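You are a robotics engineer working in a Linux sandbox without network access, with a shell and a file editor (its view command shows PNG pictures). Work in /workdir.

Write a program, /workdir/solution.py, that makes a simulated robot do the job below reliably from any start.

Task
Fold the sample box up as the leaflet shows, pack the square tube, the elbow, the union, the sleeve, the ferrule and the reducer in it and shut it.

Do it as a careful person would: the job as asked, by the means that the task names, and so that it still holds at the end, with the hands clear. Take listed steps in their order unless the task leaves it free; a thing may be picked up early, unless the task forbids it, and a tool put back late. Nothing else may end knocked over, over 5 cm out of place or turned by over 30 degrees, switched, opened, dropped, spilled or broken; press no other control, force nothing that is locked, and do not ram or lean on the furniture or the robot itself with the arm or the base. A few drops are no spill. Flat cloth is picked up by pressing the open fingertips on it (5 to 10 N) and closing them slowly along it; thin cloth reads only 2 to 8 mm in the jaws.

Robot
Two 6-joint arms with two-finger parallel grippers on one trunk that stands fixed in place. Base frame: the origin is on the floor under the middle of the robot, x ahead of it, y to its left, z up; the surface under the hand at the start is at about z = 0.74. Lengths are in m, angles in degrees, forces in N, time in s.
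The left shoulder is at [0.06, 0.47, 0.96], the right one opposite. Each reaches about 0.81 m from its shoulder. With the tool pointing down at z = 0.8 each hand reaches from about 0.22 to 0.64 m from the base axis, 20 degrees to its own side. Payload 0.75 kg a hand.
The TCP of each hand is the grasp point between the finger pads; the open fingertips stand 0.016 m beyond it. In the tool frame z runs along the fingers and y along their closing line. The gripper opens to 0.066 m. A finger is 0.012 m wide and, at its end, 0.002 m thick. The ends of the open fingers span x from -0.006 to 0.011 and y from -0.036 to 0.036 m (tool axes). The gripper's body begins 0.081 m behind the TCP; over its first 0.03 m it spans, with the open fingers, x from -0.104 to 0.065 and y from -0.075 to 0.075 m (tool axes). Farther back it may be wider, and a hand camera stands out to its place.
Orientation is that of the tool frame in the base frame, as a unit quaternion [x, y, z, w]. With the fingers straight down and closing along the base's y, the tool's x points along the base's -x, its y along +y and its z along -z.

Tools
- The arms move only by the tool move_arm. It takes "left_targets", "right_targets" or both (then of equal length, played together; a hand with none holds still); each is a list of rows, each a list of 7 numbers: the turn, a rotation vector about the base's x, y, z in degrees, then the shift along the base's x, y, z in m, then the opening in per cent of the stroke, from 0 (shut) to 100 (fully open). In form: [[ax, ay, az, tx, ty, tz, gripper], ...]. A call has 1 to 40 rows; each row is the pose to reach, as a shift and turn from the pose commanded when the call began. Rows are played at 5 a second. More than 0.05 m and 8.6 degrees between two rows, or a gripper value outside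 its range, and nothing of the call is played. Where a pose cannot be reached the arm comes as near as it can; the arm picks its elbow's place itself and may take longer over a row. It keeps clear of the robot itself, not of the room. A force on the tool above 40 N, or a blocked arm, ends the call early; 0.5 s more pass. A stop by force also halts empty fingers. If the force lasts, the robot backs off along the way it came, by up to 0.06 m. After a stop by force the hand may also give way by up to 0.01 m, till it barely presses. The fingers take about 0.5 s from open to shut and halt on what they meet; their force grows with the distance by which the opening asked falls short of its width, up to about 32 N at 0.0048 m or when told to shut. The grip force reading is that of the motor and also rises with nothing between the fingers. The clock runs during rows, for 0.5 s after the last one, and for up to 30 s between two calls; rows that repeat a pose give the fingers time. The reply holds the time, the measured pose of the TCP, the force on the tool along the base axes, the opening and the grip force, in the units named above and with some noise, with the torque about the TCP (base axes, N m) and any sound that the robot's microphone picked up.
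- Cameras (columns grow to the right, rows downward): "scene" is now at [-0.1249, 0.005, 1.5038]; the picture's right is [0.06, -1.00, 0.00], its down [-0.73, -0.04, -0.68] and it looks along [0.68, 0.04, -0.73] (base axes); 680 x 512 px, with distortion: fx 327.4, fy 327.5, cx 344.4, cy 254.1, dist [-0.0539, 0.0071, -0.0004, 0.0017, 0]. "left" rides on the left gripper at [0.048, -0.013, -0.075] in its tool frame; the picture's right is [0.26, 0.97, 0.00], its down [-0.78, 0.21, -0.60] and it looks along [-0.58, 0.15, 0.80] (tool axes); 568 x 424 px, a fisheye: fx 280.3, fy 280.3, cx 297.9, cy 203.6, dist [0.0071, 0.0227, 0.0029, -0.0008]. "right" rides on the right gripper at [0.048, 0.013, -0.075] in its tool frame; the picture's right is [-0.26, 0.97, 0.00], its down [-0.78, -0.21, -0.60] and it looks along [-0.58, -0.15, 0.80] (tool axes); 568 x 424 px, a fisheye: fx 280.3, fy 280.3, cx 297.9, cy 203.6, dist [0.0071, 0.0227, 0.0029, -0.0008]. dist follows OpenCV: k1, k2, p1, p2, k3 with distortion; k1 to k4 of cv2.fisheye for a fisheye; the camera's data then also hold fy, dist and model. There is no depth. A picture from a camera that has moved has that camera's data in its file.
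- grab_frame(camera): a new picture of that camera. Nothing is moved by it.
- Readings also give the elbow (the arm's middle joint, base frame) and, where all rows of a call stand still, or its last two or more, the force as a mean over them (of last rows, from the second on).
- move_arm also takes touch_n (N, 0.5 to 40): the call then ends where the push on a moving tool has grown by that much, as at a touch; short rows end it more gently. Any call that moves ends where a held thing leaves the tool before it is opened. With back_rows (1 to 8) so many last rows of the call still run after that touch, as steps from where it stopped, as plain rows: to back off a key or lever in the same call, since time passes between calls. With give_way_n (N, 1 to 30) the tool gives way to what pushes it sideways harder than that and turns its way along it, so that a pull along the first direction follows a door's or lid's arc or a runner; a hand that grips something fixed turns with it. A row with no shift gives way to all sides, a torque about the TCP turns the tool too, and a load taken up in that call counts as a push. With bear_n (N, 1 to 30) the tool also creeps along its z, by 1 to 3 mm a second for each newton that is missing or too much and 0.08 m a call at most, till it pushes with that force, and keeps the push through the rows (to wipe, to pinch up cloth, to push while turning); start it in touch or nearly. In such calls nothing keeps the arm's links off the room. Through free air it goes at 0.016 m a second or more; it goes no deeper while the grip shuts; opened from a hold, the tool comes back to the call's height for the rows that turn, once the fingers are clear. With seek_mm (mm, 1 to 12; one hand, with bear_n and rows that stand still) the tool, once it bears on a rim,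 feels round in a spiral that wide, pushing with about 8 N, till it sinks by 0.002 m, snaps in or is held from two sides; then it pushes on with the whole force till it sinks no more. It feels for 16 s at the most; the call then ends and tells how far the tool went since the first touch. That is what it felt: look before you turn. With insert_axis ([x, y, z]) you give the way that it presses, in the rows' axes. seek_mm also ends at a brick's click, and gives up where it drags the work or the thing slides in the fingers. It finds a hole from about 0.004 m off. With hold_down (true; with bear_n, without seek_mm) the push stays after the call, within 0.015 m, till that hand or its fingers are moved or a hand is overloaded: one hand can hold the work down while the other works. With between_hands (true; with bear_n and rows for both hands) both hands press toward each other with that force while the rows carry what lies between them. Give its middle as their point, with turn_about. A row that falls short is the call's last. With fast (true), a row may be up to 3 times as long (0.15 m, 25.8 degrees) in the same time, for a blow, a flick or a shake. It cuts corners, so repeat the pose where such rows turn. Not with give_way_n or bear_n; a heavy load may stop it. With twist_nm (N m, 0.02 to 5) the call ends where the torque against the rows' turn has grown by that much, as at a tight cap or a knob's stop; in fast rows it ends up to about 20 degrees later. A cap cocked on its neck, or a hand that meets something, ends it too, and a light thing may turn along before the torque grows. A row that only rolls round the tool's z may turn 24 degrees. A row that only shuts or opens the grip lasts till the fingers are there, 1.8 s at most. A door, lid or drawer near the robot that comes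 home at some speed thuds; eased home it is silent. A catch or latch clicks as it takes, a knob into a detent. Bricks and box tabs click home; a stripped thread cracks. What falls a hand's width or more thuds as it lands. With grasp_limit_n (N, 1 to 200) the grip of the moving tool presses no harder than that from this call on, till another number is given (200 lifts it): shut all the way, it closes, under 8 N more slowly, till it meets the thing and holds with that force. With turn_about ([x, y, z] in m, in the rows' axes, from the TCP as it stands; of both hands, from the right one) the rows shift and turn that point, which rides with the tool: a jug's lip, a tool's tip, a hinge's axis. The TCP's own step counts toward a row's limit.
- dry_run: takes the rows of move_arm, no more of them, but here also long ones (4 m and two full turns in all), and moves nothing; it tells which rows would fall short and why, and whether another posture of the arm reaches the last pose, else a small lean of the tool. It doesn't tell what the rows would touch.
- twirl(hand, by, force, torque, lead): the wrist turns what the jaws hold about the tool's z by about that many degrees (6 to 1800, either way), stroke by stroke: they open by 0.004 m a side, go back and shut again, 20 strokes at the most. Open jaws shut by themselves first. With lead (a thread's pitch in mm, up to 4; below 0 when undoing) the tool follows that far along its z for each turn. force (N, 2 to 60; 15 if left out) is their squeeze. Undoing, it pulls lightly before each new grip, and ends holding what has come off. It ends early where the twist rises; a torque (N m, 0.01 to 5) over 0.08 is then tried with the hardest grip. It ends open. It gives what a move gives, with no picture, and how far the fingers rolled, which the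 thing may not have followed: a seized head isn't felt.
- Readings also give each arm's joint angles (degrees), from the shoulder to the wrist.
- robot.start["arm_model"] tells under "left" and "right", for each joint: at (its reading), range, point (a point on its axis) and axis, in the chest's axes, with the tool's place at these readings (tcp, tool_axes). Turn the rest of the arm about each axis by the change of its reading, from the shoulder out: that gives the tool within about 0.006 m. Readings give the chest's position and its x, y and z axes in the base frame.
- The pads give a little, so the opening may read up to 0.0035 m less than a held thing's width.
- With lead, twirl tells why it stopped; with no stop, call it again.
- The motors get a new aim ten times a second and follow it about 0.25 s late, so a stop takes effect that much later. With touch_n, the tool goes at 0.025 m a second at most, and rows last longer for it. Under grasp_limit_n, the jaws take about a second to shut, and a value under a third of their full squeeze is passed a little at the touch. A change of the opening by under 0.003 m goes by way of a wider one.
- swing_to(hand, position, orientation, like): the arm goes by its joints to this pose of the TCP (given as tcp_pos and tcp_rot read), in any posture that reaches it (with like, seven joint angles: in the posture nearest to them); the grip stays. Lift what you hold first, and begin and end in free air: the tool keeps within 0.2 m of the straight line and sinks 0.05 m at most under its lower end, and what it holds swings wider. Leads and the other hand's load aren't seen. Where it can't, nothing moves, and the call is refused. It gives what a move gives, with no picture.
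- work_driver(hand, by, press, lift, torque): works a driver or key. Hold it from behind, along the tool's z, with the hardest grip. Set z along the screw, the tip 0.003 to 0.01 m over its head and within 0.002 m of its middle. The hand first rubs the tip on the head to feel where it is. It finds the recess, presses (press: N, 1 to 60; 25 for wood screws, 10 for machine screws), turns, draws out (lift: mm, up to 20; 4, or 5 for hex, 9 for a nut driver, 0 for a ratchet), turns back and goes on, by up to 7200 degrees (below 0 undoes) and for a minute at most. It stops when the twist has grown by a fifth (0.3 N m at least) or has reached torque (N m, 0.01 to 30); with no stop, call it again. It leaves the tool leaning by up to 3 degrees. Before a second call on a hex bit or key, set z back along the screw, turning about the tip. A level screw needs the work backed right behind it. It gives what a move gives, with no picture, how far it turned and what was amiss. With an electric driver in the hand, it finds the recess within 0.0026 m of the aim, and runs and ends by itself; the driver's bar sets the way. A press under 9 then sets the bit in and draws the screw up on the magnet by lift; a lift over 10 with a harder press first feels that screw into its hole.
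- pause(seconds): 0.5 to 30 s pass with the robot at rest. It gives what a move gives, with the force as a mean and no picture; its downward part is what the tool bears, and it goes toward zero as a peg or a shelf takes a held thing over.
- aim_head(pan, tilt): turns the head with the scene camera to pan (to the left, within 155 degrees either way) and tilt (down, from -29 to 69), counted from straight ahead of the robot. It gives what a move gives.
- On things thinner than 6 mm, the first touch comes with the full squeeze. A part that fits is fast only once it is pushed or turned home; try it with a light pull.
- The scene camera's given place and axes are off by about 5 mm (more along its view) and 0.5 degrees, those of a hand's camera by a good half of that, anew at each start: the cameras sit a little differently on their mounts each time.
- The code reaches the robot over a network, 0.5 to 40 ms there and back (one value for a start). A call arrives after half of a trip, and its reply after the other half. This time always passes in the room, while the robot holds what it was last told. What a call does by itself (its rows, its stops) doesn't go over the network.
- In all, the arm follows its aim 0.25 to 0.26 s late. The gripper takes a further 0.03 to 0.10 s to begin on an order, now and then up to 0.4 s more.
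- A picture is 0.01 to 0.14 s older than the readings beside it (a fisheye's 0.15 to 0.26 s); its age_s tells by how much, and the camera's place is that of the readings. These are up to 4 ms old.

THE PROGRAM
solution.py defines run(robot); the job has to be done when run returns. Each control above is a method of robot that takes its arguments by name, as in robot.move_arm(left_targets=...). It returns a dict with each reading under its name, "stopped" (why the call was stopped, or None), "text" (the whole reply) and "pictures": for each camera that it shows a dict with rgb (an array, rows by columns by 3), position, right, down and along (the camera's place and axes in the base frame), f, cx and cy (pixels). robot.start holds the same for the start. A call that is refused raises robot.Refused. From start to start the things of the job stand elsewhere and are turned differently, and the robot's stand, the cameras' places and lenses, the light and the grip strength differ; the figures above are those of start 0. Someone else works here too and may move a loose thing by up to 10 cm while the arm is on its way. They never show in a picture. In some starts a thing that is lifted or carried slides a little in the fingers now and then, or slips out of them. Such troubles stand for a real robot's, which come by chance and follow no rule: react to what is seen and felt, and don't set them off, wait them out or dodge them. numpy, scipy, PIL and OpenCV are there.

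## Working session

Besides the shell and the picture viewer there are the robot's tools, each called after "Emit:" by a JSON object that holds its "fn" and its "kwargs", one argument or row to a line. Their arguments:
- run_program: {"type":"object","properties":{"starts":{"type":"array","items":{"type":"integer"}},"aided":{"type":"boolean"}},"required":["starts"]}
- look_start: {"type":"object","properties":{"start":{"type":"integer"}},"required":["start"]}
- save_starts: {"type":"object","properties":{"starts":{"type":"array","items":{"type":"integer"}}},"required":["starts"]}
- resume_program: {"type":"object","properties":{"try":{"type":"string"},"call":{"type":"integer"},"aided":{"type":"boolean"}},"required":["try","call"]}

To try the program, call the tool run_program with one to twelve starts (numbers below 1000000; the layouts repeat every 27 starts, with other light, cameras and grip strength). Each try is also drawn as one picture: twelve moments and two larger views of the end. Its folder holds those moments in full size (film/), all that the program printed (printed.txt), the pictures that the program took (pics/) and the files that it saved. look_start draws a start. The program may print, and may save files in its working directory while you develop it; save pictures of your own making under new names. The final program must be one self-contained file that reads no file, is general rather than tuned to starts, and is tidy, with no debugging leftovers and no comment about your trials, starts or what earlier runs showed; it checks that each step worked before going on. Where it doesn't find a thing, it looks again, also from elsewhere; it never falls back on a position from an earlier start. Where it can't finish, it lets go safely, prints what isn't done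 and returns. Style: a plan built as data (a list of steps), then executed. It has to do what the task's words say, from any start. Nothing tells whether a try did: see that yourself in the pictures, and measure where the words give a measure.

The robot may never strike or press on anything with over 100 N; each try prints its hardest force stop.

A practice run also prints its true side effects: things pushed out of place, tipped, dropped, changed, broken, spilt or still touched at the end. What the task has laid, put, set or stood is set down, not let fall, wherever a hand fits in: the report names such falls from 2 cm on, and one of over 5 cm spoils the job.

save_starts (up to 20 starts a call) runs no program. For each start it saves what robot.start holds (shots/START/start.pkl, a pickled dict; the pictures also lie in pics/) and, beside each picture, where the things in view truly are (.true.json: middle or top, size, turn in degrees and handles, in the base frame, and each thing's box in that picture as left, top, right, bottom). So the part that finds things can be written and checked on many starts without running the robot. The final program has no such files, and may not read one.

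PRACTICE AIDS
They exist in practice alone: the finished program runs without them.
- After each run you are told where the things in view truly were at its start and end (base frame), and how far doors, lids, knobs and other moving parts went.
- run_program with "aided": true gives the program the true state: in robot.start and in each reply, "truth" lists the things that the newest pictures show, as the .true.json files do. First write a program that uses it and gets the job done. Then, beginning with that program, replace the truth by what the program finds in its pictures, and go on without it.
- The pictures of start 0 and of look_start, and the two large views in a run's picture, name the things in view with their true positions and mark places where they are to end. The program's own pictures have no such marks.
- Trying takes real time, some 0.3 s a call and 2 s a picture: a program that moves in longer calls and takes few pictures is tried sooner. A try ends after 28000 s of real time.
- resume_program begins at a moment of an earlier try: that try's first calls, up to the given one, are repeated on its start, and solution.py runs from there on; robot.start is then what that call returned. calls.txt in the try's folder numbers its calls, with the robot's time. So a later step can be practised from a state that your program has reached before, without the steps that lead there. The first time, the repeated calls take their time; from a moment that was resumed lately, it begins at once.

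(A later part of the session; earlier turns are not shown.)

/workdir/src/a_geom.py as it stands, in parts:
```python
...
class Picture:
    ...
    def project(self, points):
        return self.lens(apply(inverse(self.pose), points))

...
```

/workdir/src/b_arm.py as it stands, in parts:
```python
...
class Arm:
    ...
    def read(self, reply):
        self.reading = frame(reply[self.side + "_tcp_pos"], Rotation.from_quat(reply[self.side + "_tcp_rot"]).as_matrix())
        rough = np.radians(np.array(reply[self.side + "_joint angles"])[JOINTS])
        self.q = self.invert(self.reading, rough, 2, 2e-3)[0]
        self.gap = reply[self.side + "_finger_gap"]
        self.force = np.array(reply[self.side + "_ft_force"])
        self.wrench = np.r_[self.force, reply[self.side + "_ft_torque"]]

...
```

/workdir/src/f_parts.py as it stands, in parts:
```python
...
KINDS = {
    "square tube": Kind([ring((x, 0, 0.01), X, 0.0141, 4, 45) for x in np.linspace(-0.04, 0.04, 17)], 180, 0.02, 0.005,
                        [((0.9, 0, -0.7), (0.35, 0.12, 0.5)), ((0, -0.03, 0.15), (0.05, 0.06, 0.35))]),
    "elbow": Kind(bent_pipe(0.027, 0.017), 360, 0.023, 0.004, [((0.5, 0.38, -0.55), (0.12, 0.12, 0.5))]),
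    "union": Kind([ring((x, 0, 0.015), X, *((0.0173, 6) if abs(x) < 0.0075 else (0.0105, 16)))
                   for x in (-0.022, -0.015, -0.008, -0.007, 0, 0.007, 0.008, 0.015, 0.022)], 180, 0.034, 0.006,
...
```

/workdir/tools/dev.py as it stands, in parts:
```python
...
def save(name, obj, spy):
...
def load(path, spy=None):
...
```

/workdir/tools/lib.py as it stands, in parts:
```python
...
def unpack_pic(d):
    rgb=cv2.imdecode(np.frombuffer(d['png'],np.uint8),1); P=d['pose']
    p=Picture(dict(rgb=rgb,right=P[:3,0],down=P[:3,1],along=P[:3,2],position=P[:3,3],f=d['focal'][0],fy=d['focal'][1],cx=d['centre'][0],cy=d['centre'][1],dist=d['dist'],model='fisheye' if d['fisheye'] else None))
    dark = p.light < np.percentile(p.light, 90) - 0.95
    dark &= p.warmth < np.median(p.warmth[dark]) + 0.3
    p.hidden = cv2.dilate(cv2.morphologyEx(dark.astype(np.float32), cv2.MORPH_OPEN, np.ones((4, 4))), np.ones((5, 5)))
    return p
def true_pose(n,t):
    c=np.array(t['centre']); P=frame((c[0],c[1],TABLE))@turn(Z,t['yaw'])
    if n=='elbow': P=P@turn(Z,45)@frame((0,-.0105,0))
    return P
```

```bash
cd /workdir && cat src/f_parts.py src/h_pack.py
```

```text
# ---------------------------------------------------------------- the parts

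def ring(centre, axis, radius, corners=24, phase=0.0):
    """The corners of a regular polygon round an axis that is level or upright."""
    first = X if abs(axis[2]) > 0.9 else np.cross(Z, axis)
    angles = np.radians(phase + np.arange(corners) * 360 / corners)[:, None]
    return np.add(centre, radius * (first * np.cos(angles) + np.cross(axis, first) * np.sin(angles)))


def turned(*profile):
    """The rings of an upright round part, from pairs of height and radius."""
    return [ring(Z * height, Z, radius) for height, radius in profile]


def bent_pipe(bend, socket):
    stations = [(-45, -socket), (-45, -socket / 2), *((angle, 0) for angle in range(-45, 46, 15)), (45, socket / 2), (45, socket)]
    return [ring(bend * (Y + heading(angle - 90)) + heading(angle) * more + Z * 0.012, heading(angle), 0.0115, 16)
            for angle, more in stations]


class Kind:
    """A kind of part. Its frame lies on the table under the place to grip it, with y along the jaws' closing line.

    rings are cross sections that span its shape; after a turn by period it looks the same (0 if it is round).
    The jaws meet its width with the fingertips at height. Each colour of its palette is given like PLAIN's.
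    """

    def __init__(self, rings, period, width, height, palette):
        self.rings, self.period, self.width, self.height, self.palette = rings, period, width, height, palette
        self.points = np.vstack(rings)

    def pieces(self, pose):
        """The part as convex pieces, each given by its corners."""
        return [apply(pose, np.vstack(pair)) for pair in zip(self.rings, self.rings[1:])]

    def opening(self, spare):
        return min(self.width + spare, STROKE)

    def yaws(self, step):
        return np.arange(0, self.period or 1, step)


# Colours against the table's: log red/green, log green/blue, log brightness, and how far each may stray.
PLAIN = [((0, 0, -0.08), (0.05, 0.06, 0.22)), ((0.18, 0.23, -0.15), (0.05, 0.06, 0.4))]
BORE = ((0, 0, -2.3), (0.15, 0.2, 0.7))
KINDS = {
    "square tube": Kind([ring((x, 0, 0.01), X, 0.0141, 4, 45) for x in np.linspace(-0.04, 0.04, 17)], 180, 0.02, 0.005,
                        [((0.9, 0, -0.7), (0.35, 0.12, 0.5)), ((0, -0.03, 0.15), (0.05, 0.06, 0.35))]),
    "elbow": Kind(bent_pipe(0.027, 0.017), 360, 0.023, 0.004, [((0.5, 0.38, -0.55), (0.12, 0.12, 0.5))]),
    "union": Kind([ring((x, 0, 0.015), X, *((0.0173, 6) if abs(x) < 0.0075 else (0.0105, 16)))
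                   for x in (-0.022, -0.015, -0.008, -0.007, 0, 0.007, 0.008, 0.015, 0.022)], 180, 0.034, 0.006,
                  [((0.02, 0.21, -0.4), (0.04, 0.07, 0.55))]),
    "sleeve": Kind(turned((0, 0.0165), (0.01, 0.0165), (0.02, 0.0165)), 0, 0.033, 0.005,
                   [((0.18, 0.45, -0.75), (0.07, 0.15, 0.4)), ((0.1, 0.2, -1.9), (0.1, 0.15, 0.6))]),
    "ferrule": Kind(turned((0, 0.0252), (0.003, 0.0252), (0.0075, 0.0127), (0.0215, 0.0127)), 0, 0.0254, 0.01,
                    [((0, -0.03, -0.6), (0.05, 0.06, 0.25))]),
    "reducer": Kind(turned((0, 0.0212), (0.006, 0.0212), (0.015, 0.0173), (0.024, 0.0134), (0.03, 0.0134)), 0, 0.042, 0.002,
                    [((0, -0.03, -1.4), (0.06, 0.09, 0.3)), BORE]),
}


class TopView:
    """A square of a picture laid out as seen from above, with its colours taken against those of the table."""

    def __init__(self, picture, centre, half, cell, height=0.01):
        self.eye, self.cell, self.level = picture.pose[:3, 3], cell, TABLE + height
        steps = np.arange(-int(half / cell), int(half / cell) + 1) * cell
        self.places = np.stack(np.broadcast_arrays(centre[0] + steps[:, None], centre[1] + steps, self.level), -1)
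        pixels = picture.project(self.places)
        self.colours = np.stack([picture.sample(layer, pixels) for layer in picture.colours()], -1).astype(np.float32)
        self.colours[..., 2] -= cv2.resize(median_filter(cv2.resize(self.colours[..., 2], None, fx=cell / 0.01, fy=cell / 0.01), 13),
                                           self.colours.shape[:2])
        self.edges = edge_field(self.colours * np.float32([2, 2, 1]), 0.05)

    def likeness(self, palette):
        return np.max([np.exp(-0.5 * (((self.colours - colour) / stray) ** 2).sum(-1)) for colour, stray in palette], 0)

    def template(self, kind, pose):
        """The part's area less its surroundings, and the edges that it shows."""
        reach = int(0.058 / self.cell)

        def shadow(pieces):
            mask = np.zeros((2 * reach + 1,) * 2, np.uint8)
            for piece in pieces:
                sight = piece - self.eye
                spots = (self.eye + sight * ((self.level - self.eye[2]) / sight[:, 2:]) - pose[:3, 3]) / self.cell + reach
                cv2.fillConvexPoly(mask, cv2.convexHull(np.round(spots[:, 1::-1] * 16).astype(np.int32)), 1, shift=4)
            return gaussian_filter(mask.astype(np.float32), 0.8)

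        area = shadow(kind.pieces(pose))
        rim = gaussian_filter(area, 0.005 / self.cell) * (1 - area)
        edges = edge_field(area[..., None], 0.3) + (0 if kind.period else edge_field(shadow([apply(pose, kind.rings[-1])])[..., None], 0.3))
        return np.dstack([area / area.sum() - 0.6 * rim / rim.sum(), 0.6 * edges / np.linalg.norm(edges, axis=2).sum()])

    def match(self, kind, yaws, allowed=True):
        """The score and pose of the best fit of a part, among these turns and the allowed places."""
        image = np.dstack([self.likeness(kind.palette) - self.likeness(PLAIN), self.edges]).astype(np.float32)
        middle, best = self.places[len(image) // 2, len(image) // 2] * (1, 1, 0) + Z * TABLE, (-np.inf, None)
        for yaw in yaws:
            template = self.template(kind, frame(middle) @ turn(Z, yaw)).astype(np.float32)
            scores = cv2.matchTemplate(cv2.copyMakeBorder(image, *[len(template) // 2] * 4, cv2.BORDER_REPLICATE), template, cv2.TM_CCORR)
            spot = np.unravel_index(np.where(allowed, scores, -9).argmax(), scores.shape)
            if scores[spot] > best[0]:
                best = (scores[spot], frame([*self.places[spot][:2], TABLE]) @ turn(Z, yaw))
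        return best

    def within(self, place, distance):
        return np.linalg.norm(self.places[..., :2] - place[:2], axis=2) < distance


def edge_field(image, soft):
    """Strength (up to 1) and doubled direction of the edges in an image of several layers."""
    down, right = np.gradient(image, axis=(0, 1))
    return np.stack([(down * down - right * right).sum(-1), 2 * (down * right).sum(-1)], -1) / (
        (down * down + right * right).sum(-1, keepdims=True) + soft ** 2)


def refine_part(picture, kind, pose, distance):
    """Fits a part closely within some distance of a pose. Gives the score and the pose."""
    fine = 0.0008 if picture.fisheye else 0.0015
    for cell, span, yaws in ((0.002, distance, kind.yaws(15)), (fine, 0.008, np.linspace(-12, 12, 9) if kind.period else [0])):
        view = TopView(picture, pose[:3, 3], span + 0.07, cell)
        score, pose = view.match(kind, np.add(yaws, bearing(pose[:3, 0])), view.within(pose[:3, 3], span))
    return score, pose


class Ground:
    """For a few levels over the table, maps of the distance to the nearest thing that is higher than that."""

    LEVELS, CELL, LOW = np.array([0.003, 0.01, 0.018, 0.026, 0.034]), 0.002, np.array([0.0, -0.8])

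    def __init__(self, pieces):
        heights = np.zeros((500, 800), np.float32)
        for piece in sorted(pieces, key=lambda piece: piece[:, 2].max()):
            outline = cv2.convexHull(np.round((piece[:, :2] - self.LOW)[:, ::-1] / self.CELL * 16).astype(np.int32))
            cv2.fillConvexPoly(heights, outline, float(piece[:, 2].max() - TABLE), shift=4)
        self.maps = np.array([cv2.distanceTransform(np.uint8(heights <= level), cv2.DIST_L2, 5) for level in self.LEVELS])

    def room(self, points):
        """How far each set of points keeps from all that stands here. Points above the box's walls are free."""
        cells = np.clip(np.round((points[..., :2] - self.LOW) / self.CELL).astype(int), 0, np.array(self.maps.shape[1:]) - 1)
        height = points[..., 2] - TABLE
        level = np.maximum(np.searchsorted(self.LEVELS, height - 0.002) - 1, 0)
        return np.where(height < 0.058, self.maps[level, cells[..., 0], cells[..., 1]] * self.CELL, 1).min(-1)


# ---------------------------------------------------------------- moving the parts

# Where each part fits into the tray with room for the fingers: x and y from its middle, and the turn.
SLOTS = {"square tube": (-0.047, 0.02, 42), "elbow": (0.01, 0.015, 51), "union": (0.058, 0.019, 0),
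         "sleeve": (0.01, -0.028, -86), "ferrule": (0.058, -0.03, 90), "reducer": (-0.046, -0.033, 90)}
CARRY = 0.085


def spread(xs, ys, yaws):
    """Poses on the table at every combination of x, y and turn."""
    poses = np.array([turn(Z, yaw) for yaw in yaws])[None, None].repeat(len(xs), 0).repeat(len(ys), 1)
    poses[..., 0, 3], poses[..., 1, 3], poses[..., 2, 3] = np.array(xs)[:, None, None], np.array(ys)[:, None], TABLE
    return poses.reshape(-1, 4, 4)


def strain(arm, tools):
    """What speaks against these tool poses: a turned wrist, a stretched or cramped arm, the robot's own base."""
    wrist = (tools[:, :3, 3] - 0.2 * tools[:, :3, 2] - arm.shoulder)[:, :2]
    roll = np.abs(wrap(bearing(-tools[:, :2, 0].T) - bearing(wrist.T)))
    reach = np.linalg.norm(wrist, axis=1)
    nearest = (tools[:, 0, :3] @ hand_blocks(STROKE).reshape(-1, 3).T).min(1) + tools[:, 0, 3]
    return roll / 180 + 500 * np.maximum(reach - 0.572, 0) + 100 * ((roll > 160) | (reach > 0.59) | (reach < 0.17) | (nearest < 0.195))


class Packer(Job):
    """Finds the parts and moves them, out of the way or into the box."""

    parts = None

    def plan_move(self, name, places, costs, holds):
        """The cheapest way to move a part to one of some places: the arm, its grip, the part's turn in it and the place."""
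        kind, pose = KINDS[name], self.parts[name]
        ground = Ground([piece for other, at in self.parts.items() if other != name for piece in KINDS[other].pieces(at)]
                        + list(self.box.corners().values()))
        skews = (0, -15, 15, -30, 30) if kind.period and len(holds) > 3 else (0,)
        turns = [(yaw, skew) for yaw in range(0, 360, kind.period or 15) for skew in skews]
        picks = np.array([pose @ turn(Z, yaw + skew) for yaw, skew in turns])

        def judge(arm, poses, hold, points, wanted):
            cost = strain(arm, poses @ hold)
            near = poses[cost < 100]
            room = ground.room(points @ near[:, :3, :3].transpose(0, 2, 1) + near[:, None, :3, 3])
            cost[cost < 100] += 1000 * np.maximum(wanted - room, 0) + 15 * (room == 0)
            return cost

        best = (100, None)
        for lean, tilt in holds:
            for yaw in range(0, kind.period or 180, 180):
                hold = fingertip_at(Z * kind.height, rot(Z * np.radians(yaw)) @ rot(X * np.radians(tilt)) @ leaning(0, lean), None, 0)
                for arm in self.rig.arms.values():
                    taking = (judge(arm, picks, hold, apply(hold, hand_skin(kind.opening(0.02))), 0.006)
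                              + np.abs(turns)[:, 1] / 4 + lean / 4 + abs(tilt))
                    if taking.min() + costs.min() < best[0]:
                        leaving = costs + judge(arm, places, hold, np.vstack([kind.points[::2], apply(hold, hand_skin(kind.opening(0.008)))]), 0.005)
                        if taking.min() + leaving.min() < best[0]:
                            best = (taking.min() + leaving.min(), (arm, hold, turns[taking.argmin()], places[leaving.argmin()]))
        return best[1]

    def move_part(self, name, arm, hold, turned, place):
        """Takes a close look at a part, grips it, carries it to a place and sets it down there."""
        rig, kind, yaw = self.rig, KINDS[name], turn(Z, sum(turned))
        gap = STROKE if turned[1] else kind.opening(0.02)
        self.travel(arm, raised(self.parts[name] @ yaw @ hold, 0.055), STROKE, 0.06)
        score, pose = refine_part(rig.look(arm.side), kind, self.parts[name], 0.03)
        print("   seen", name, round(score, 2), (inverse(self.parts[name]) @ pose)[:2, 3] * 1000)
        if score < 0.45:
            raise Trouble(f"the {name} is not where it was")
        self.parts[name] = pose = pose if kind.period else frame(pose[:3, 3], self.parts[name][:3, :3])
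        grip = pose @ yaw @ hold
        rig.move(arm, [Way(raised(grip, 0.035), gap), Way(grip, gap)], 0.05)
        rig.move(arm, [Way(grip, kind.width + 0.004), Way(grip, 0)], rest=3)
        self.probe("grip", ())
        self.check_hold(arm, name)
        above = raised(place @ hold, CARRY - 0.01)
        self.travel(arm, above, 0, CARRY, self.round_lid(grip, above))
        self.check_hold(arm, name)
        rig.move(arm, [Way(raised(place @ hold, 0.001))], 0.06, rest=2)
        self.probe("down", ())
        self.check_hold(arm, name)
        rig.move(arm, [Way(arm.goal, kind.opening(0.008))], rest=3)
        rig.move(arm, [Way(above)], 0.08, rest=0)
        self.parts[name] = place

    def check_hold(self, arm, name):
        if arm.gap < 0.008:
            raise Trouble(f"the {name} is not in the fingers")

    def round_lid(self, first, last):
        """Stops that lead a loaded hand round the far side of the raised lid."""
        if self.box.angles["back"] < 12 or apply(inverse(self.box.pose), first[:3, 3])[1] < 0.1 or apply(inverse(self.box.pose), last[:3, 3])[1] > 0.1:
            return []
        stops = [self.at(0.19, 0.3, CARRY), self.at(0.18, 0.1, CARRY)]
        return [frame(stop, last[:3, :3]) for stop in stops]

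    def set_aside(self, name):
        side = np.sign(self.parts[name][1, 3])
        places = spread(np.arange(0.35, 0.58, 0.02), side * np.arange(0.43, 0.54, 0.02), range(0, 360, 30))
        others = np.array([pose[:3, 3] for other, pose in self.parts.items() if other != name])
        costs = 200 * np.maximum(0.1 - np.linalg.norm(places[:, None, :3, 3] - others, axis=2).min(1), 0)
        move = self.plan_move(name, places, costs + 5 * np.linalg.norm(places[:, :3, 3] - self.parts[name][:3, 3], axis=1),
                              [(lean, tilt) for tilt in (0, -8, 8) for lean in range(0, 46, 9)])
        if move is None:
            raise Trouble(f"the {name} is out of reach")
        self.move_part(name, *move)

    def pack(self, name):
        x, y, yaw = SLOTS[name]
        tray = frame(self.box.pose[:3, 3] - Z * (TABLE - CARD / 2)) @ turn(Z, bearing(self.toward(1, 0)))
        steps = np.arange(-30, 31) * 0.004
        places = spread(x + steps[np.abs(x + steps) < 0.072], y + steps[np.abs(y + steps) < 0.045], yaw + np.arange(0, 360, 15))
        outline = KINDS[name].points[:, :2] @ places[:, :2, :2].transpose(0, 2, 1) + places[:, None, :2, 3]
        places = places[(np.abs(outline) < (0.087, 0.057)).all((1, 2))]
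        costs = 400 * np.hypot(places[:, 0, 3] - x, places[:, 1, 3] - y) + np.abs(wrap((bearing(places[:, :2, 0].T) - yaw) * (1 if name == "elbow" else 2))) / 40
        places = frame(-Z * TABLE) @ places
        places = frame(Z * TABLE) @ tray @ places
        move = self.plan_move(name, places, costs, [(0, 0), (7, 0), (14, 0)])
        if move is None:
            self.set_aside(name)
            move = self.plan_move(name, places, costs, [(0, 0), (7, 0), (14, 0)])
        if move is None:
            raise Trouble(f"the {name} cannot be set into the box")
        self.move_part(name, *move)
```

```bash
cd /workdir && cat tools/dev.py tools/lib.py tools/build.py exp/e8.py exp/e9.py exp/e10.py; ls exp runs
```

```text
# ---- development helpers
import pickle, os, sys, time
from PIL import Image, ImageDraw
np.set_printoptions(precision=1, suppress=True, linewidth=200)
class Spy:
    def __init__(s, robot):
        s.r = robot; s.start = robot.start; s.Refused = robot.Refused; s.n = 0; s.truth = {}; s.log = []; s.pics = []; s.t = 0
    def __getattr__(s, name):
        if name.startswith('__'): raise AttributeError(name)
        def call(**k):
            s.n += 1
            r = getattr(s.r, name)(**k)
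            s.t = r.get('time', s.t)
            for t in r.get('truth', []) or []: s.truth[t['name'].replace('sample box ', '')] = dict(t, call=s.n)
            known = ('stops so far','time','left_','right_','chest','head pan','left joints allow','right joints allow')
            extra = [l for l in r['text'].splitlines() if not l.startswith(known)] if name != 'grab_frame' else []
            new={k:v for k,v in r.items() if k not in s.start and 'joints allow' not in k and 'stop' not in k and k not in ('truth','left_mean force','right_mean force','pictures','heard','taken')}
            if new: print('   new',s.n,str(new)[:200])
            if extra or r['stopped']: print(f'  [{s.n} {name}]', ' '.join(extra).replace('; the commanded pose is now the measured one','').replace('(the readings are from after the stop)','')[:200])
            s.log.append((s.n, name, k, {a: b for a, b in r.items() if a not in ('pictures', 'text')}))
            return r
        return call
    def tr(s):
        b = s.truth.get('sample box', {})
        return f"box {b.get('centre')} {b.get('yaw')} t{b.get('tilt')} " + ' '.join(f"{n}={t['now']:.0f}" for n, t in sorted(s.truth.items()) if 'now' in t and t['call'] >= s.n - 3 and abs(t['now']) > .5)
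def save(name, obj, spy):
    rig = obj if isinstance(obj, Rig) else obj.rig
    r = rig.robot; rig.robot = None
    def plain(o, top=False):
        if isinstance(o, np.ndarray): return o
        if isinstance(o, Arm) and not top: return ('__arm__', o.side)
        if isinstance(o, Rig): return ('__obj__', 'Rig', {k: {s: plain(a, True) for s, a in v.items()} if k == 'arms' else plain(v) for k, v in o.__dict__.items()})
        if type(o).__module__ == Rig.__module__ and not callable(o): return ('__obj__', type(o).__name__, {k: plain(v) for k, v in o.__dict__.items()})
        if isinstance(o, dict): return {k: plain(v) for k, v in o.items()}
        if isinstance(o, list): return [plain(v) for v in o]
        return o
    pickle.dump((plain(obj), spy.n), open(f'{name}.pkl', 'wb')); rig.robot = r
    print(f'== saved {name} after call {spy.n} t={spy.t}')
def load(path, spy=None):
    def back(o):
        if isinstance(o, tuple) and len(o) == 3 and isinstance(o[0], str) and o[0] == '__obj__':
            x = object.__new__(globals()[{'Job':'Packer'}.get(o[1],o[1])]); x.__dict__.update({k: back(v) for k, v in o[2].items()}); return x
        if isinstance(o, dict): return {k: back(v) for k, v in o.items()}
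        if isinstance(o, list): return [back(v) for v in o]
        return o
    o, n = pickle.load(open(path, 'rb')); o = back(o)
    (o if isinstance(o, Rig) else o.rig).robot = spy
    for k, v in o.__dict__.items():
        if isinstance(v, tuple) and len(v) == 2 and isinstance(v[0], str) and v[0] == '__arm__': o.__dict__[k] = o.rig.arms[v[1]]
    if spy: spy.n = n
    (o if isinstance(o, Rig) else o.rig).__dict__.setdefault('clicks',0)
    for a in (o if isinstance(o, Rig) else o.rig).arms.values(): a.__dict__.setdefault('lost',False); a.__dict__.setdefault('aim',a.q)
    if spy and os.path.basename(os.getcwd())!='workdir':
        rig=o if isinstance(o, Rig) else o.rig
        for a in rig.arms.values(): rig.command(a,a.order,a.q)
    return o
def overlay(pic, box, name, crop=None, scale=2):
    im = Image.fromarray(pic.rgb).resize((pic.rgb.shape[1] * scale, pic.rgb.shape[0] * scale), Image.BICUBIC); d = ImageDraw.Draw(im)
    if box is not None:
        m = match_edges(pic, box, 2); fr = np.array(list(box.frames().values()))[m[0]]
        for u, v in (pic.project(np.einsum('nij,nj->ni', fr[:, :3, :3], m[1]) + fr[:, :3, 3]) + .5) * scale - .5: d.ellipse([u - .7, v - .7, u + .7, v + .7], fill=(0, 255, 255))
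    if pic.fisheye: im = im.rotate(180)
    elif box is not None:
        u, v = pic.project(apply(box.pose, [0, .04, .03])) * scale; im = im.crop((u - 150 * scale, v - 112 * scale, u + 150 * scale, v + 112 * scale))
    im.save(name)
def watch(rig):
    from scipy.spatial import cKDTree
    play=Rig.play
    def checked(self,tracks,rest=1,**k):
        for a,rows in tracks.items():
            o=[b for b in self.arms.values() if b is not a][0]; w=[]
            q=np.degrees([r[0]+a.offsets for r in rows])
            P=[apply(a.true_pose(r[0]),hand_points(r[1])) for r in rows]
            if np.abs(q[:,4]).min()<10 or q[:,4].min()<0: w.append(f'q5 {q[:,4].min():.0f}..{q[:,4].max():.0f} q4 {q[:,3].min():.0f}..{q[:,3].max():.0f}')
            if o not in tracks:
                d=self.room(a,rows)
                if d<.012: w.append(f'hands {d:.3f}')
            P=np.vstack(P); d=np.hypot(np.maximum(P[:,0]-.17,0),np.maximum(P[:,2]-.83,0)).min()
            if d<.017: w.append(f'plate {d:.3f}')
            if w: print('   !',self.robot.n+1,a.side,w,[f.name for f in __import__('traceback').extract_stack()[-4:-1]])
        return play(self,tracks,rest,**k)
    Rig.play=checked
def short(n): return n.replace('right ','R').replace('left ','L').replace(' wall','').replace('wall ','').replace('lid ','').replace('front ear','fe').replace('back ear','be')
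def mine(n): return short({'+':'right ','-':'left '}.get(n[-1],'')+n.rstrip('+-'))
def report(job,tag):
    spy=job.rig.robot; b=spy.truth.get('sample box',{}); T=job.box.pose
    tr={short(n):t['now'] for n,t in spy.truth.items() if 'now' in t and t['call']>=spy.n-2}
    s=' '.join(f"{mine(n)} {a:.0f}/{tr[mine(n)]:.0f}" if mine(n) in tr else f"{mine(n)} {a:.0f}" for n,a in job.box.angles.items() if (abs(a)>3 or abs(tr.get(mine(n),0))>3) and (mine(n) not in MUTE or abs(a-tr.get(mine(n),a))>6))
    print(f"{spy.n} {tag}: box {T[0,3]*1000:.0f} {T[1,3]*1000:.0f} {bearing(T[:3,0]):.1f}"+(f" / {b['centre'][0]*1000:.0f} {b['centre'][1]*1000:.0f} {b['yaw']:.0f} t{b['tilt']}" if b else '')+' | '+s)
MUTE=set(); LEAST=[3]
def probe(job,tag,cams=('scene','left','right')):
    for c in cams: job.rig.look(c)
    spy=job.rig.robot; b=spy.truth.get('sample box',{})
    print(f"{spy.n} ~{tag}",*[round(c*1000) for c in b.get('centre',[])[:2]],b.get('yaw'),f"t{b.get('tilt')}",' '.join(f"{short(n)} {t['now']:.{int(LEAST[0]<1)}f}" for n,t in spy.truth.items() if 'now' in t and t['call']>spy.n-len(cams) and abs(t["now"])>LEAST[0] and short(n) not in MUTE),*[f"{a.side[0]} d{((a.pose-a.goal)[:3,3]*1000).round().astype(int).tolist()} F{a.force.round().astype(int).tolist()} g{a.gap*1000:.0f}" for a in job.rig.arms.values() if a.side[0] not in MUTE])
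Job.probe=probe
_track=Job.track
def track(job,doubts=(),cameras=('scene','left','right'),spans=(24,16,10,6,3,2)):
    spy=job.rig.robot; pics=[job.rig.look(c) for c in cameras]; guess=Box(job.box.pose,job.box.angles)
    tr={short(n):t['now'] for n,t in spy.truth.items() if 'now' in t and t['call']>spy.n-len(cameras)}
    job.box.angles|={n:tr[mine(n)] for n in job.box.angles if mine(n) in tr}
    job.box,r=fit_box(pics,job.box,dict.fromkeys(NAMES[1:],2.0)|dict(doubts),spans)
    V=(dict(n=spy.n,pics=[dict(png=cv2.imencode('.png',np.ascontiguousarray(p.rgb))[1].tobytes(),pose=p.pose,focal=p.focal,centre=p.centre,dist=p.dist,fisheye=p.fisheye) for p in pics],guess=(guess.pose,guess.angles),fit=(job.box.pose,dict(job.box.angles)),truth={n:tr[mine(n)] for n in job.box.angles if mine(n) in tr},doubts=dict(doubts),hands=[(a.pose,a.gap) for a in job.rig.arms.values()]))
    pickle.dump(V,open(f'view{spy.n:03d}.pkl','wb')); report(job,f'track {r:.2f}'); return r
Job.track=track

def joints(job,a):
    g=a.solve(a.goal,a.q)[0]; c=a.invert(a.order,a.q)[0]
    print('     q',np.degrees(a.q).round().astype(int).tolist(),'q-goal',np.degrees(a.q-g).round(1).tolist(),'q-cmd',np.degrees(a.q-c).round(1).tolist(),'way',a.way.astype(int).tolist())

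def pack_pic(p): return dict(png=cv2.imencode('.png',np.ascontiguousarray(p.rgb))[1].tobytes(),pose=p.pose,focal=p.focal,centre=p.centre,dist=p.dist,fisheye=p.fisheye)

def true_pose(n,t):
    c=np.array(t['centre']); P=frame((c[0],c[1],TABLE))@turn(Z,t['yaw'])
    if n=='elbow': P=P@turn(Z,45)@frame((0,-.0105,0))
    return P
def part_report(job,n):
    t=job.rig.robot.truth[n]; d=inverse(job.parts[n])@true_pose(n,t)
    print('   ',n,'planned',(apply(inverse(job.box.pose),job.parts[n][:3,3])[:2]*1000).round(),round(bearing(job.parts[n][:3,0])),'true-planned',(true_pose(n,t)-job.parts[n])[:2,3]*1000,round(bearing(d[:3,0])) if KINDS[n].period else '','z',t['centre'][2],'tilt',t['tilt'],'age',job.rig.robot.n-t['call'])
import glob,pickle,json,os,sys
from PIL import Image,ImageDraw
for f in sorted(glob.glob('/workdir/src/[a-y]_*.py')): exec(compile(open(f).read(),f,'exec'))
np.set_printoptions(precision=4,suppress=True,linewidth=200)
def loadpic(png):
    d=json.load(open(png[:-4]+'.json')); d['rgb']=np.array(Image.open(png).convert('RGB')); return Picture(d)
def truth(s):
    seen={}
    for c in ['scene','left','right']:
        for t in json.load(open(f'/workdir/shots/{s}/pics/000_{c}.true.json'))['things']: seen.setdefault(t['name'],t)
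    return seen
def unpack_pic(d):
    rgb=cv2.imdecode(np.frombuffer(d['png'],np.uint8),1); P=d['pose']
    p=Picture(dict(rgb=rgb,right=P[:3,0],down=P[:3,1],along=P[:3,2],position=P[:3,3],f=d['focal'][0],fy=d['focal'][1],cx=d['centre'][0],cy=d['centre'][1],dist=d['dist'],model='fisheye' if d['fisheye'] else None))
    dark = p.light < np.percentile(p.light, 90) - 0.95
    dark &= p.warmth < np.median(p.warmth[dark]) + 0.3
    p.hidden = cv2.dilate(cv2.morphologyEx(dark.astype(np.float32), cv2.MORPH_OPEN, np.ones((4, 4))), np.ones((5, 5)))
    return p
def true_pose(n,t):
    c=np.array(t['centre']); P=frame((c[0],c[1],TABLE))@turn(Z,t['yaw'])
    if n=='elbow': P=P@turn(Z,45)@frame((0,-.0105,0))
    return P
import glob,sys
s=''.join(open(f).read() for f in sorted(glob.glob('/workdir/src/[a-y]_*.py')))
if len(sys.argv)>1:
    s+=open('/workdir/tools/dev.py').read()+open(sys.argv[1]).read()
else: s+=open('/workdir/src/z_run.py').read()
open('/workdir/solution.py','w').write(s); compile(s,'solution.py','exec')
def run(robot):
    spy=Spy(robot); job=Job(spy); rig=job.rig; watch(rig); rng=np.random.default_rng(int(robot.start['left_tcp_pos'][0]*1e4))
    job.calibrate(); report(job,'cal'); print({s:np.degrees(a.offsets).round(1).tolist() for s,a in rig.arms.items()})
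    save('cal',job,spy)
    D=dict(scene=pack_pic(rig.look('scene')),box=job.box.pose,close=[],truth=dict(spy.truth))
    for names in (('square tube','sleeve'),('elbow','ferrule'),('union','reducer')):
        for k,h in enumerate((.075,.05)):
            for n in names:
                if n not in spy.truth: print('unseen',n); continue
                c=np.array(spy.truth[n]['centre']); arm=rig.arms['left' if c[1]>0 else 'right']
                p=np.r_[c[:2]+rng.normal(0,.006,2),TABLE+h]
                pose=fingertip_at(p,leaning(bearing(p-arm.shoulder),least_lean(arm,p),rng.uniform(-60,60)),None,0)
                try: rig.play({arm:job.route(arm,pose,STROKE,.05 if k else .09)},rest=2)
                except Trouble as e: print(n,e); continue
                pic=rig.look(arm.side); D['close'].append(dict(name=n,pic=pack_pic(pic),hand=arm.pose,truth=dict(spy.truth)))
        job.park()
    pickle.dump(D,open('parts.pkl','wb'))
def run(robot):
    spy=Spy(robot); job=load('/workdir/runs/050_start12/w3.pkl',spy); watch(job.rig); MUTE.update({'Rbe','Lbe','Rside','Lside','Rfe','Lfe','front','top','inner','Rwing','Lwing','l'})
    job.park(); job.track()
    job.parts={n:true_pose(n,spy.truth[n]) for n in KINDS}; p=Job.probe; Job.probe=lambda *a:0
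    for n in ('ferrule','reducer'): job.set_aside(n)
    Job.probe=p
    job.slide(.41,.1,.228); job.fold_flap(); job.stand_by(job.front); job.track()
    job.slide(.365,0); save('w4',job,spy)
    job.raise_back(); save('w5',job,spy)
def run(robot):
    spy=Spy(robot); job=load('/workdir/runs/056_start12/p.pkl',spy); watch(job.rig); MUTE.update({'Rbe','Lbe','Rside','Lside','Rfe','Lfe','front','top','inner','Rwing','Lwing'})
    job.track()
    if job.box.angles['back']<20: return
    job.shut_lid()
    spy.pause(seconds=20); job.probe('later')
exp:
e1.py
e10.py
e2.py
e3.py
e4.py
e5.py
e6.py
e7.py
e8.py
e9.py
trial.py

runs:
003_start7
004_start7
005_start24
005_start7
006_start7
007_start0
008_start12
009_start12
010_start12
011_start12
012_start12
013_start12
014_start12
015_start12
016_start12
017_start12
018_start12
018_start33
018_start68
019_start12
020_start12
021_start12
022_start12
023_start12
024_start12
025_start12
026_start12
027_start12
028_start12
029_start12
030_start12
031_start12
032_start12
033_start12
034_start12
035_start12
036_start12
037_start12
038_start12
039_start12
040_start12
041_start12
042_start12
043_start12
044_start12
045_start12
046_start12
047_start12
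048_start12
049_start10
049_start19
049_start21
049_start5
050_start12
051_start12
052_start12
053_start12
054_start12
055_start12
056_start12
057_start12
```

```bash
cd /workdir && ls runs/057_start12 runs/057_start12/film; cat runs/057_start12/printed.txt | tail -30; cat exp/e7.py | head -40; cat exp/e6.py | head -30; cat exp/e5.py | head -30; cat /tmp/p6.py
```

```text
runs/057_start12:
calls.txt
film
film.png
pics
printed.txt
solution.py
view542.pkl
view572.pkl

runs/057_start12/film:
00_721s.png
01_759s.png
02_806s.png
03_895s.png
04_909s.png
05_929s.png
06_935s.png
07_937s.png
08_940s.png
09_950s.png
10_972s.png
11_972s.png
542 track 0.89: box 368 4 179.9 / 368 1 179 t0 | back 31 lid 7/6 flap 54/55
550 ~56 367 1 179.0 t0 flap 54 lid 54 back 90 l d[1, -2, -1] F[-3, 3, 3] g49 r d[1, 0, 2] F[-8, -8, 5] g62
555 ~flap 367 2 179.0 t0 flap 120 lid 55 back 90 l d[0, -1, 2] F[-8, 9, 4] g49 r d[1, 1, 2] F[-4, -6, 4] g63
559 ~in 367 2 179.0 t0 flap 116 lid 76 back 90 l d[0, -1, 1] F[2, 1, 3] g49 r d[1, 1, 2] F[-9, -12, 6] g63
563 ~out 368 2 179.0 t0 flap 98 lid 77 back 90 l d[0, 0, 0] F[-6, 8, 3] g49 r d[1, 1, 0] F[-6, -9, 4] g63
567 ~home 368 2 179.0 t0 flap 88 lid 92 back 90 l d[-1, 3, -5] F[1, -3, 11] g50 r d[0, 0, -1] F[-8, -9, 2] g62
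572 track 0.79: box 367 3 -179.7 / 368 2 179 t0 | back 88/88 lid 90/94 flap 85/86
576 ~later 368 2 179.0 t0 flap 86 lid 94 back 88 l d[-1, 1, -1] F[8, -8, -4] g66 r d[1, 1, 0] F[8, 9, -3] g66
def run(robot):
    spy=Spy(robot); job=load('/workdir/runs/025_start12/a.pkl',spy); rig=job.rig; arm=job.front; name='right side'
    rig.move(job.rear,[Way(job.rear.goal,push=-Z*22)])
    for tilt,lean,inw in [(12,0,5),(12,0,5),(12,0,5),(12,0,3),(12,0,3),(12,0,3),(5,0,4),(5,0,4),(5,0,4),(12,20,4),(12,20,4),(12,20,4)]:
        o=job.toward(-1,0); p=job.at(-.1553,-.01,-CARD/2); axes=jaws(arm,p,o,tilt,lean)
        def P(du,z): return fingertip_at(p+o*du+Z*z,axes,o,STROKE)
        def rel(look=1):
            e=apply(arm.pose@inverse(P(0,0)),p)-p
            if look: rig.look('scene')
            return f' {e@o*1000:.1f},{e@job.toward(0,1)*1000:.1f},{e[2]*1000:.1f}'+(f'<{spy.truth[name]["now"]}>' if look else '')
        job.travel(arm,P(.005,.008),STROKE,0.012); s=''
        rig.move(arm,[Way(P(.005,0),push=-Z*4)],.03)
        rig.move(arm,[Way(P(0,0),push=-Z*4-o*(2.4+inw))],.01,rest=2); s+=rel()
        rig.move(arm,[Way(P(0,0),push=-Z*2-o*(1.2+inw))],.01); s+=rel(0)
        rig.move(arm,[Way(P(0,0),push=-o*inw)],.01); s+=rel()
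        rig.move(arm,[Way(P(0,.002),push=-o*inw)],.01); s+=rel()
        rig.move(arm,[Way(P(0,.005),push=-o*inw)],.01); s+=rel()
        rig.move(arm,[Way(P(-.001,.01),push=-o*inw+Z)],.01); s+=rel()
        print(tilt,lean,inw,s)
        rig.move(arm,[Way(P(.012,.012))],.05)
        job.box,_=fit_box([rig.look(arm.side)],job.box,dict.fromkeys(NAMES[1:],.5),(10,6,3,2))
def run(robot):
    spy=Spy(robot); job=load('/workdir/runs/041_start12/s.pkl',spy); watch(job.rig); MUTE.update({'Rbe','Lbe','r','Rside','Lside','Rfe','Lfe','l'})
    arm=job.front; place=job.at(.03,-.0724,.014)
    job.travel(arm,fingertip_at(place,jaws(arm,place,job.toward(0,-1),3),None,0),.045); job.rig.clicks=0
    job.seat_tabs(.03); job.stand_by(arm); job.track()
    job.fold_wing(1); job.stand_by(job.front); job.track(); save('w1',job,spy)
    job.slide(.458,.11,.228)
    job.fold_wing(-1); job.stand_by(job.front); job.track(); save('w2',job,spy)
    job.slide(.41,.1,.228)
    job.fold_flap(); job.stand_by(job.front); job.track(); save('w3',job,spy)
def run(robot):
    spy=Spy(robot); job=load('/workdir/runs/034_start12/e.pkl',spy); watch(job.rig); MUTE.update({'Rbe','Lbe','Rside','Lside'})
    job.roll_front(); save('f',job,spy)
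exec(open('/workdir/tools/lib.py').read())
import time
np.set_printoptions(precision=1)
rng=np.random.default_rng(0); R={}
def err(n,P,T):
    d=(inverse(T)@P); per=KINDS[n].period
    return np.r_[d[:2,3]*1000,((bearing(d[:3,0])+per/2)%per-per/2) if per else 0]
t0=time.time()
for s in (5,10,19,21):
    D=pickle.load(open(f'/workdir/runs/049_start{s}/parts.pkl','rb')); off=(D['box'][:3,3]-D['truth']['sample box']['centre'])*[1,1,0]
    for c in [dict(pic=D['scene'],name=n,truth=D['truth']) for n in KINDS]+D['close']:
        p=unpack_pic(c['pic']); n=c['name']; T=frame(off)@true_pose(n,c['truth'][n])
        G=frame(T[:3,3]+np.r_[rng.normal(0,.012,2),0])
        sc,P=refine_part(p,KINDS[n],G,.05)
        other=max(refine_part(p,KINDS[m],T,.012)[0] for m in KINDS if m!=n)
        R.setdefault((p.fisheye,n),[]).append((sc,other,*err(n,P,T)))
for k,v in sorted(R.items()):
    v=np.array(v); print(k,'score',v[:,0].round(2).tolist(),'other',v[:,1].max().round(2),'err',np.abs(v[:,2:]).max(0),v[:,2:].mean(0))
print(time.time()-t0)
```

View /workdir/runs/057_start12/film.png

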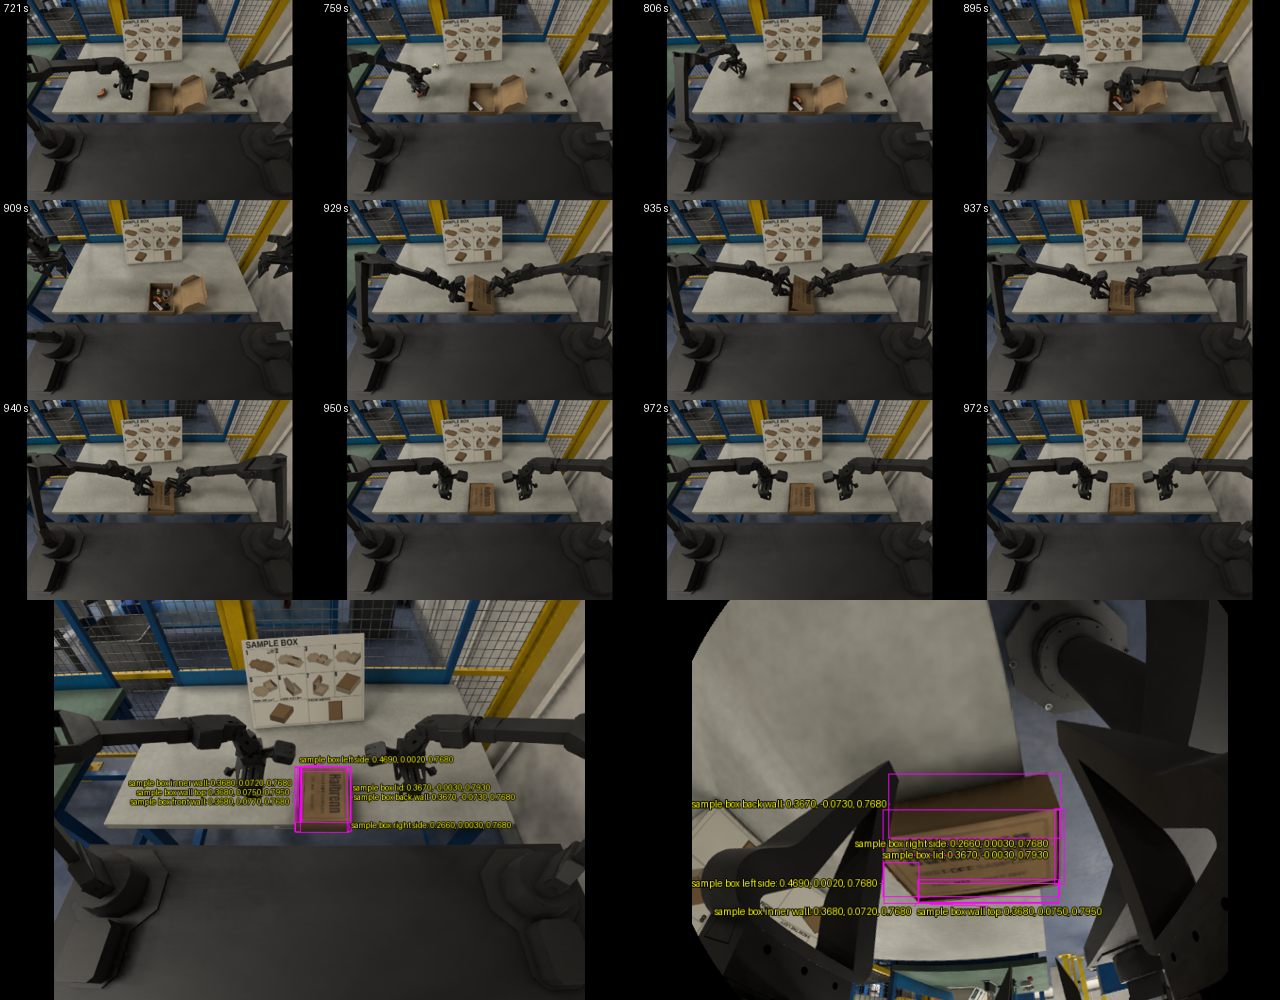

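```bash
cd /workdir && for r in 028 029 030 031 032 033 034 050 054 055 056; do echo "== $r"; sed -n '/^def run/,$p' runs/${r}_start12/solution.py; done
```

```text
== 028
def run(robot):
    spy=Spy(robot); job=load('/workdir/runs/027_start12/b.pkl',spy); watch(job.rig)
    job.slide(.40,.06)
    job.press(job.rear,0,.04)
    job.fold_ear(1,-1); job.fold_ear(-1,-1); save('c',job,spy)
    job.stand_by(job.rear); job.press(job.front,0,-.035,.02)
    job.fold_ear(1,1); job.fold_ear(-1,1); job.stand_by(job.front); save('d',job,spy)
    job.crease_inner(); save('e',job,spy)
    job.roll_front(); save('f',job,spy)
== 029
def run(robot):
    spy=Spy(robot); job=load('/workdir/runs/027_start12/b.pkl',spy); watch(job.rig)
    job.slide(.405,.02)
    job.fold_ear(1,-1); job.fold_ear(-1,-1); save('c',job,spy)
    job.fold_ear(1,1); job.fold_ear(-1,1); save('d',job,spy)
== 030
def run(robot):
    spy=Spy(robot); job=load('/workdir/runs/029_start12/d.pkl',spy); watch(job.rig)
    job.crease_inner(); save('e',job,spy)
    job.roll_front(); save('f',job,spy)
== 031
def run(robot):
    spy=Spy(robot); job=load('/workdir/runs/029_start12/d.pkl',spy); watch(job.rig)
    job.crease_inner(); save('e',job,spy)
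    job.roll_front(); save('f',job,spy)
== 032
def run(robot):
    spy=Spy(robot); job=load('/workdir/runs/029_start12/d.pkl',spy); watch(job.rig)
    job.crease_inner(); save('e',job,spy)
    job.roll_front(); save('f',job,spy)
== 033
def run(robot):
    spy=Spy(robot); job=load('/workdir/runs/032_start12/e.pkl',spy); watch(job.rig); MUTE.update({'Rbe','Lbe','r'})
    job.roll_front(); save('f',job,spy)
== 034
def run(robot):
    spy=Spy(robot); job=load('/workdir/runs/029_start12/d.pkl',spy); watch(job.rig); MUTE.update({'Rbe','Lbe','r','Rside','Lside'})
    job.crease_inner(); save('e',job,spy)
    job.roll_front(); save('f',job,spy)
== 050
def run(robot):
    spy=Spy(robot); job=load('/workdir/runs/041_start12/s.pkl',spy); watch(job.rig); MUTE.update({'Rbe','Lbe','r','Rside','Lside','Rfe','Lfe','l','front','top','inner'})
    arm=job.front; place=job.at(.03,-.0724,.014)
    job.travel(arm,fingertip_at(place,jaws(arm,place,job.toward(0,-1),3),None,0),.045); job.rig.clicks=0
    job.seat_tabs(.03); job.stand_by(arm); job.track()
    job.fold_wing(1); job.stand_by(job.front)
    job.track(); job.slide(.458,.11,.228)
    job.fold_wing(-1); job.stand_by(job.front)
    job.track(); job.slide(.41,.1,.228)
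    job.fold_flap(); job.stand_by(job.front); job.track(); job.slide(.38,.06); save('w3',job,spy)
    job.raise_back(); save('w4',job,spy)
    job.shut_lid()
== 054
def run(robot):
    spy=Spy(robot); job=load('/workdir/runs/050_start12/w3.pkl',spy); watch(job.rig); MUTE.update({'Rbe','Lbe','Rside','Lside','Rfe','Lfe','front','top','inner','Rwing','Lwing','l'})
    job.park(); job.track()
    job.parts={n:true_pose(n,spy.truth[n]) for n in KINDS}; p=Job.probe; Job.probe=lambda *a:0
    for n in ('ferrule','reducer'): job.set_aside(n)
    Job.probe=p
    job.slide(.41,.1,.228); job.fold_flap(); job.stand_by(job.front); job.track()
    job.slide(.365,0); save('w4',job,spy)
    job.raise_back(); save('w5',job,spy)
== 055
def run(robot):
    spy=Spy(robot); job=load('/workdir/runs/054_start12/w5.pkl',spy); watch(job.rig); MUTE.update({'Rbe','Lbe','Rside','Lside','Rfe','Lfe','front','top','inner','Rwing','Lwing'})
    job.park(); job.track()
    if job.box.angles['back']<20: return
    p=Job.probe; Job.probe=lambda *a:0
    for n in KINDS:
        job.pack(n); job.rig.look('left'); job.rig.look('right'); part_report(job,n)
    job.park(); job.track()
    for n in KINDS: part_report(job,n)
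    Job.probe=p; save('p',job,spy)
    job.shut_lid()
== 056
def run(robot):
    spy=Spy(robot); job=load('/workdir/runs/054_start12/w5.pkl',spy); watch(job.rig); MUTE.update({'Rbe','Lbe','Rside','Lside','Rfe','Lfe','front','top','inner','Rwing','Lwing'})
    job.park(); job.track()
    if job.box.angles['back']<20: return
    p=Job.probe; Job.probe=lambda *a:0
    for n in KINDS:
        job.pack(n); job.rig.look('left'); job.rig.look('right'); part_report(job,n)
    job.park(); job.track()
    for n in KINDS: part_report(job,n)
    Job.probe=p; save('p',job,spy)
    job.shut_lid()
```

```bash
cd /workdir && cat > /tmp/t1.py <<'E'
exec(open('/workdir/tools/lib.py').read())
ims=[]
for s in (5,10,19,21):
    D=pickle.load(open(f'/workdir/runs/049_start{s}/parts.pkl','rb'))
    p=unpack_pic(D['scene']); ims.append(p.rgb)
    print(s,[ (k,v.get('centre'),v.get('size'),v.get('yaw')) for k,v in D['truth'].items() if 'now' not in v and k not in KINDS])
Image.fromarray(np.vstack([np.hstack(ims[:2]),np.hstack(ims[2:])])).save('/tmp/a.png')
E
python3 /tmp/t1.py
```

```text
5 [('sample box', [0.403, 0.02, 0.741], [0.202, 0.149, 0.002], 157.0), ('inside', None, [0.176, 0.116], 157.0)]
10 [('sample box', [0.416, -0.04, 0.741], [0.202, 0.149, 0.002], 28.0), ('inside', None, [0.176, 0.116], 28.0)]
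19 [('sample box', [0.461, 0.124, 0.741], [0.202, 0.149, 0.002], 144.0), ('inside', None, [0.176, 0.116], 144.0)]
21 [('sample box', [0.443, -0.022, 0.741], [0.202, 0.149, 0.002], 175.0), ('inside', None, [0.176, 0.116], 175.0)]
```

View /tmp/a.png

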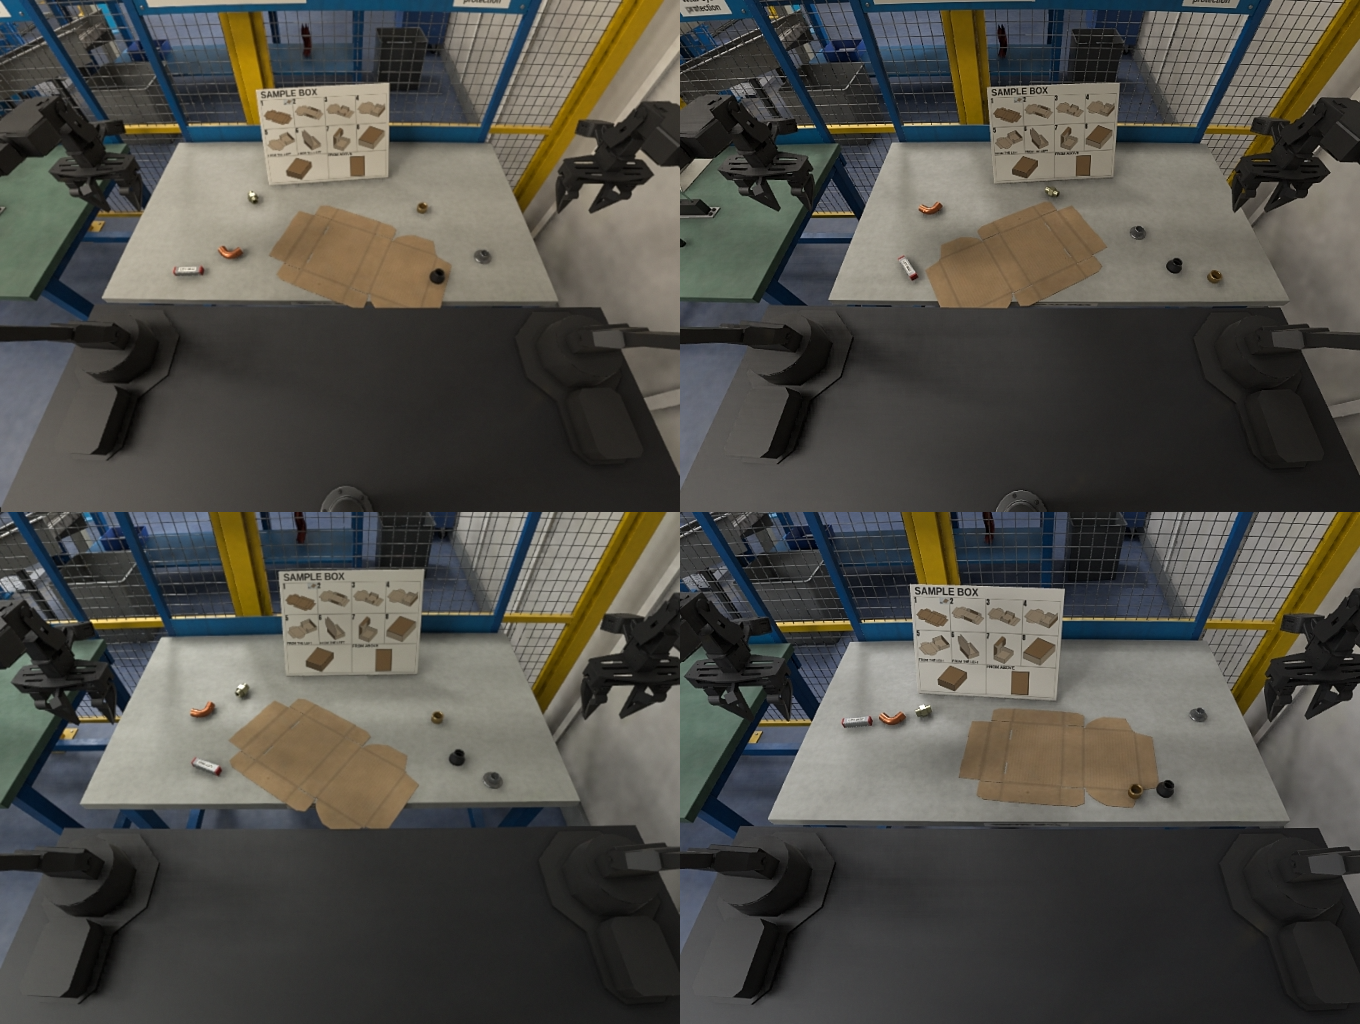

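```bash
cd /workdir && cat > /tmp/t2.py <<'E'
exec(open('/workdir/tools/lib.py').read())
rows=[]
for s in (5,10,19,21):
    D=pickle.load(open(f'/workdir/runs/049_start{s}/parts.pkl','rb')); row=[]
    for n in KINDS:
        c=[c for c in D['close'] if c['name']==n][-1]
        for p in (unpack_pic(c['pic']),unpack_pic(D['scene']))[:2 if n in ('square tube','union') else 1]:
            T=true_pose(n,c['truth'][n]); u,v=p.project(T[:3,3]+Z*.01); r=80 if p.fisheye else 22
            row.append(np.array(Image.fromarray(p.rgb).crop((u-r,v-r,u+r,v+r)).resize((160,160),Image.BICUBIC)))
    rows.append(np.hstack(row))
Image.fromarray(np.vstack(rows)).save('/tmp/a.png')
E
python3 /tmp/t2.py
```

```text
(no output)
```

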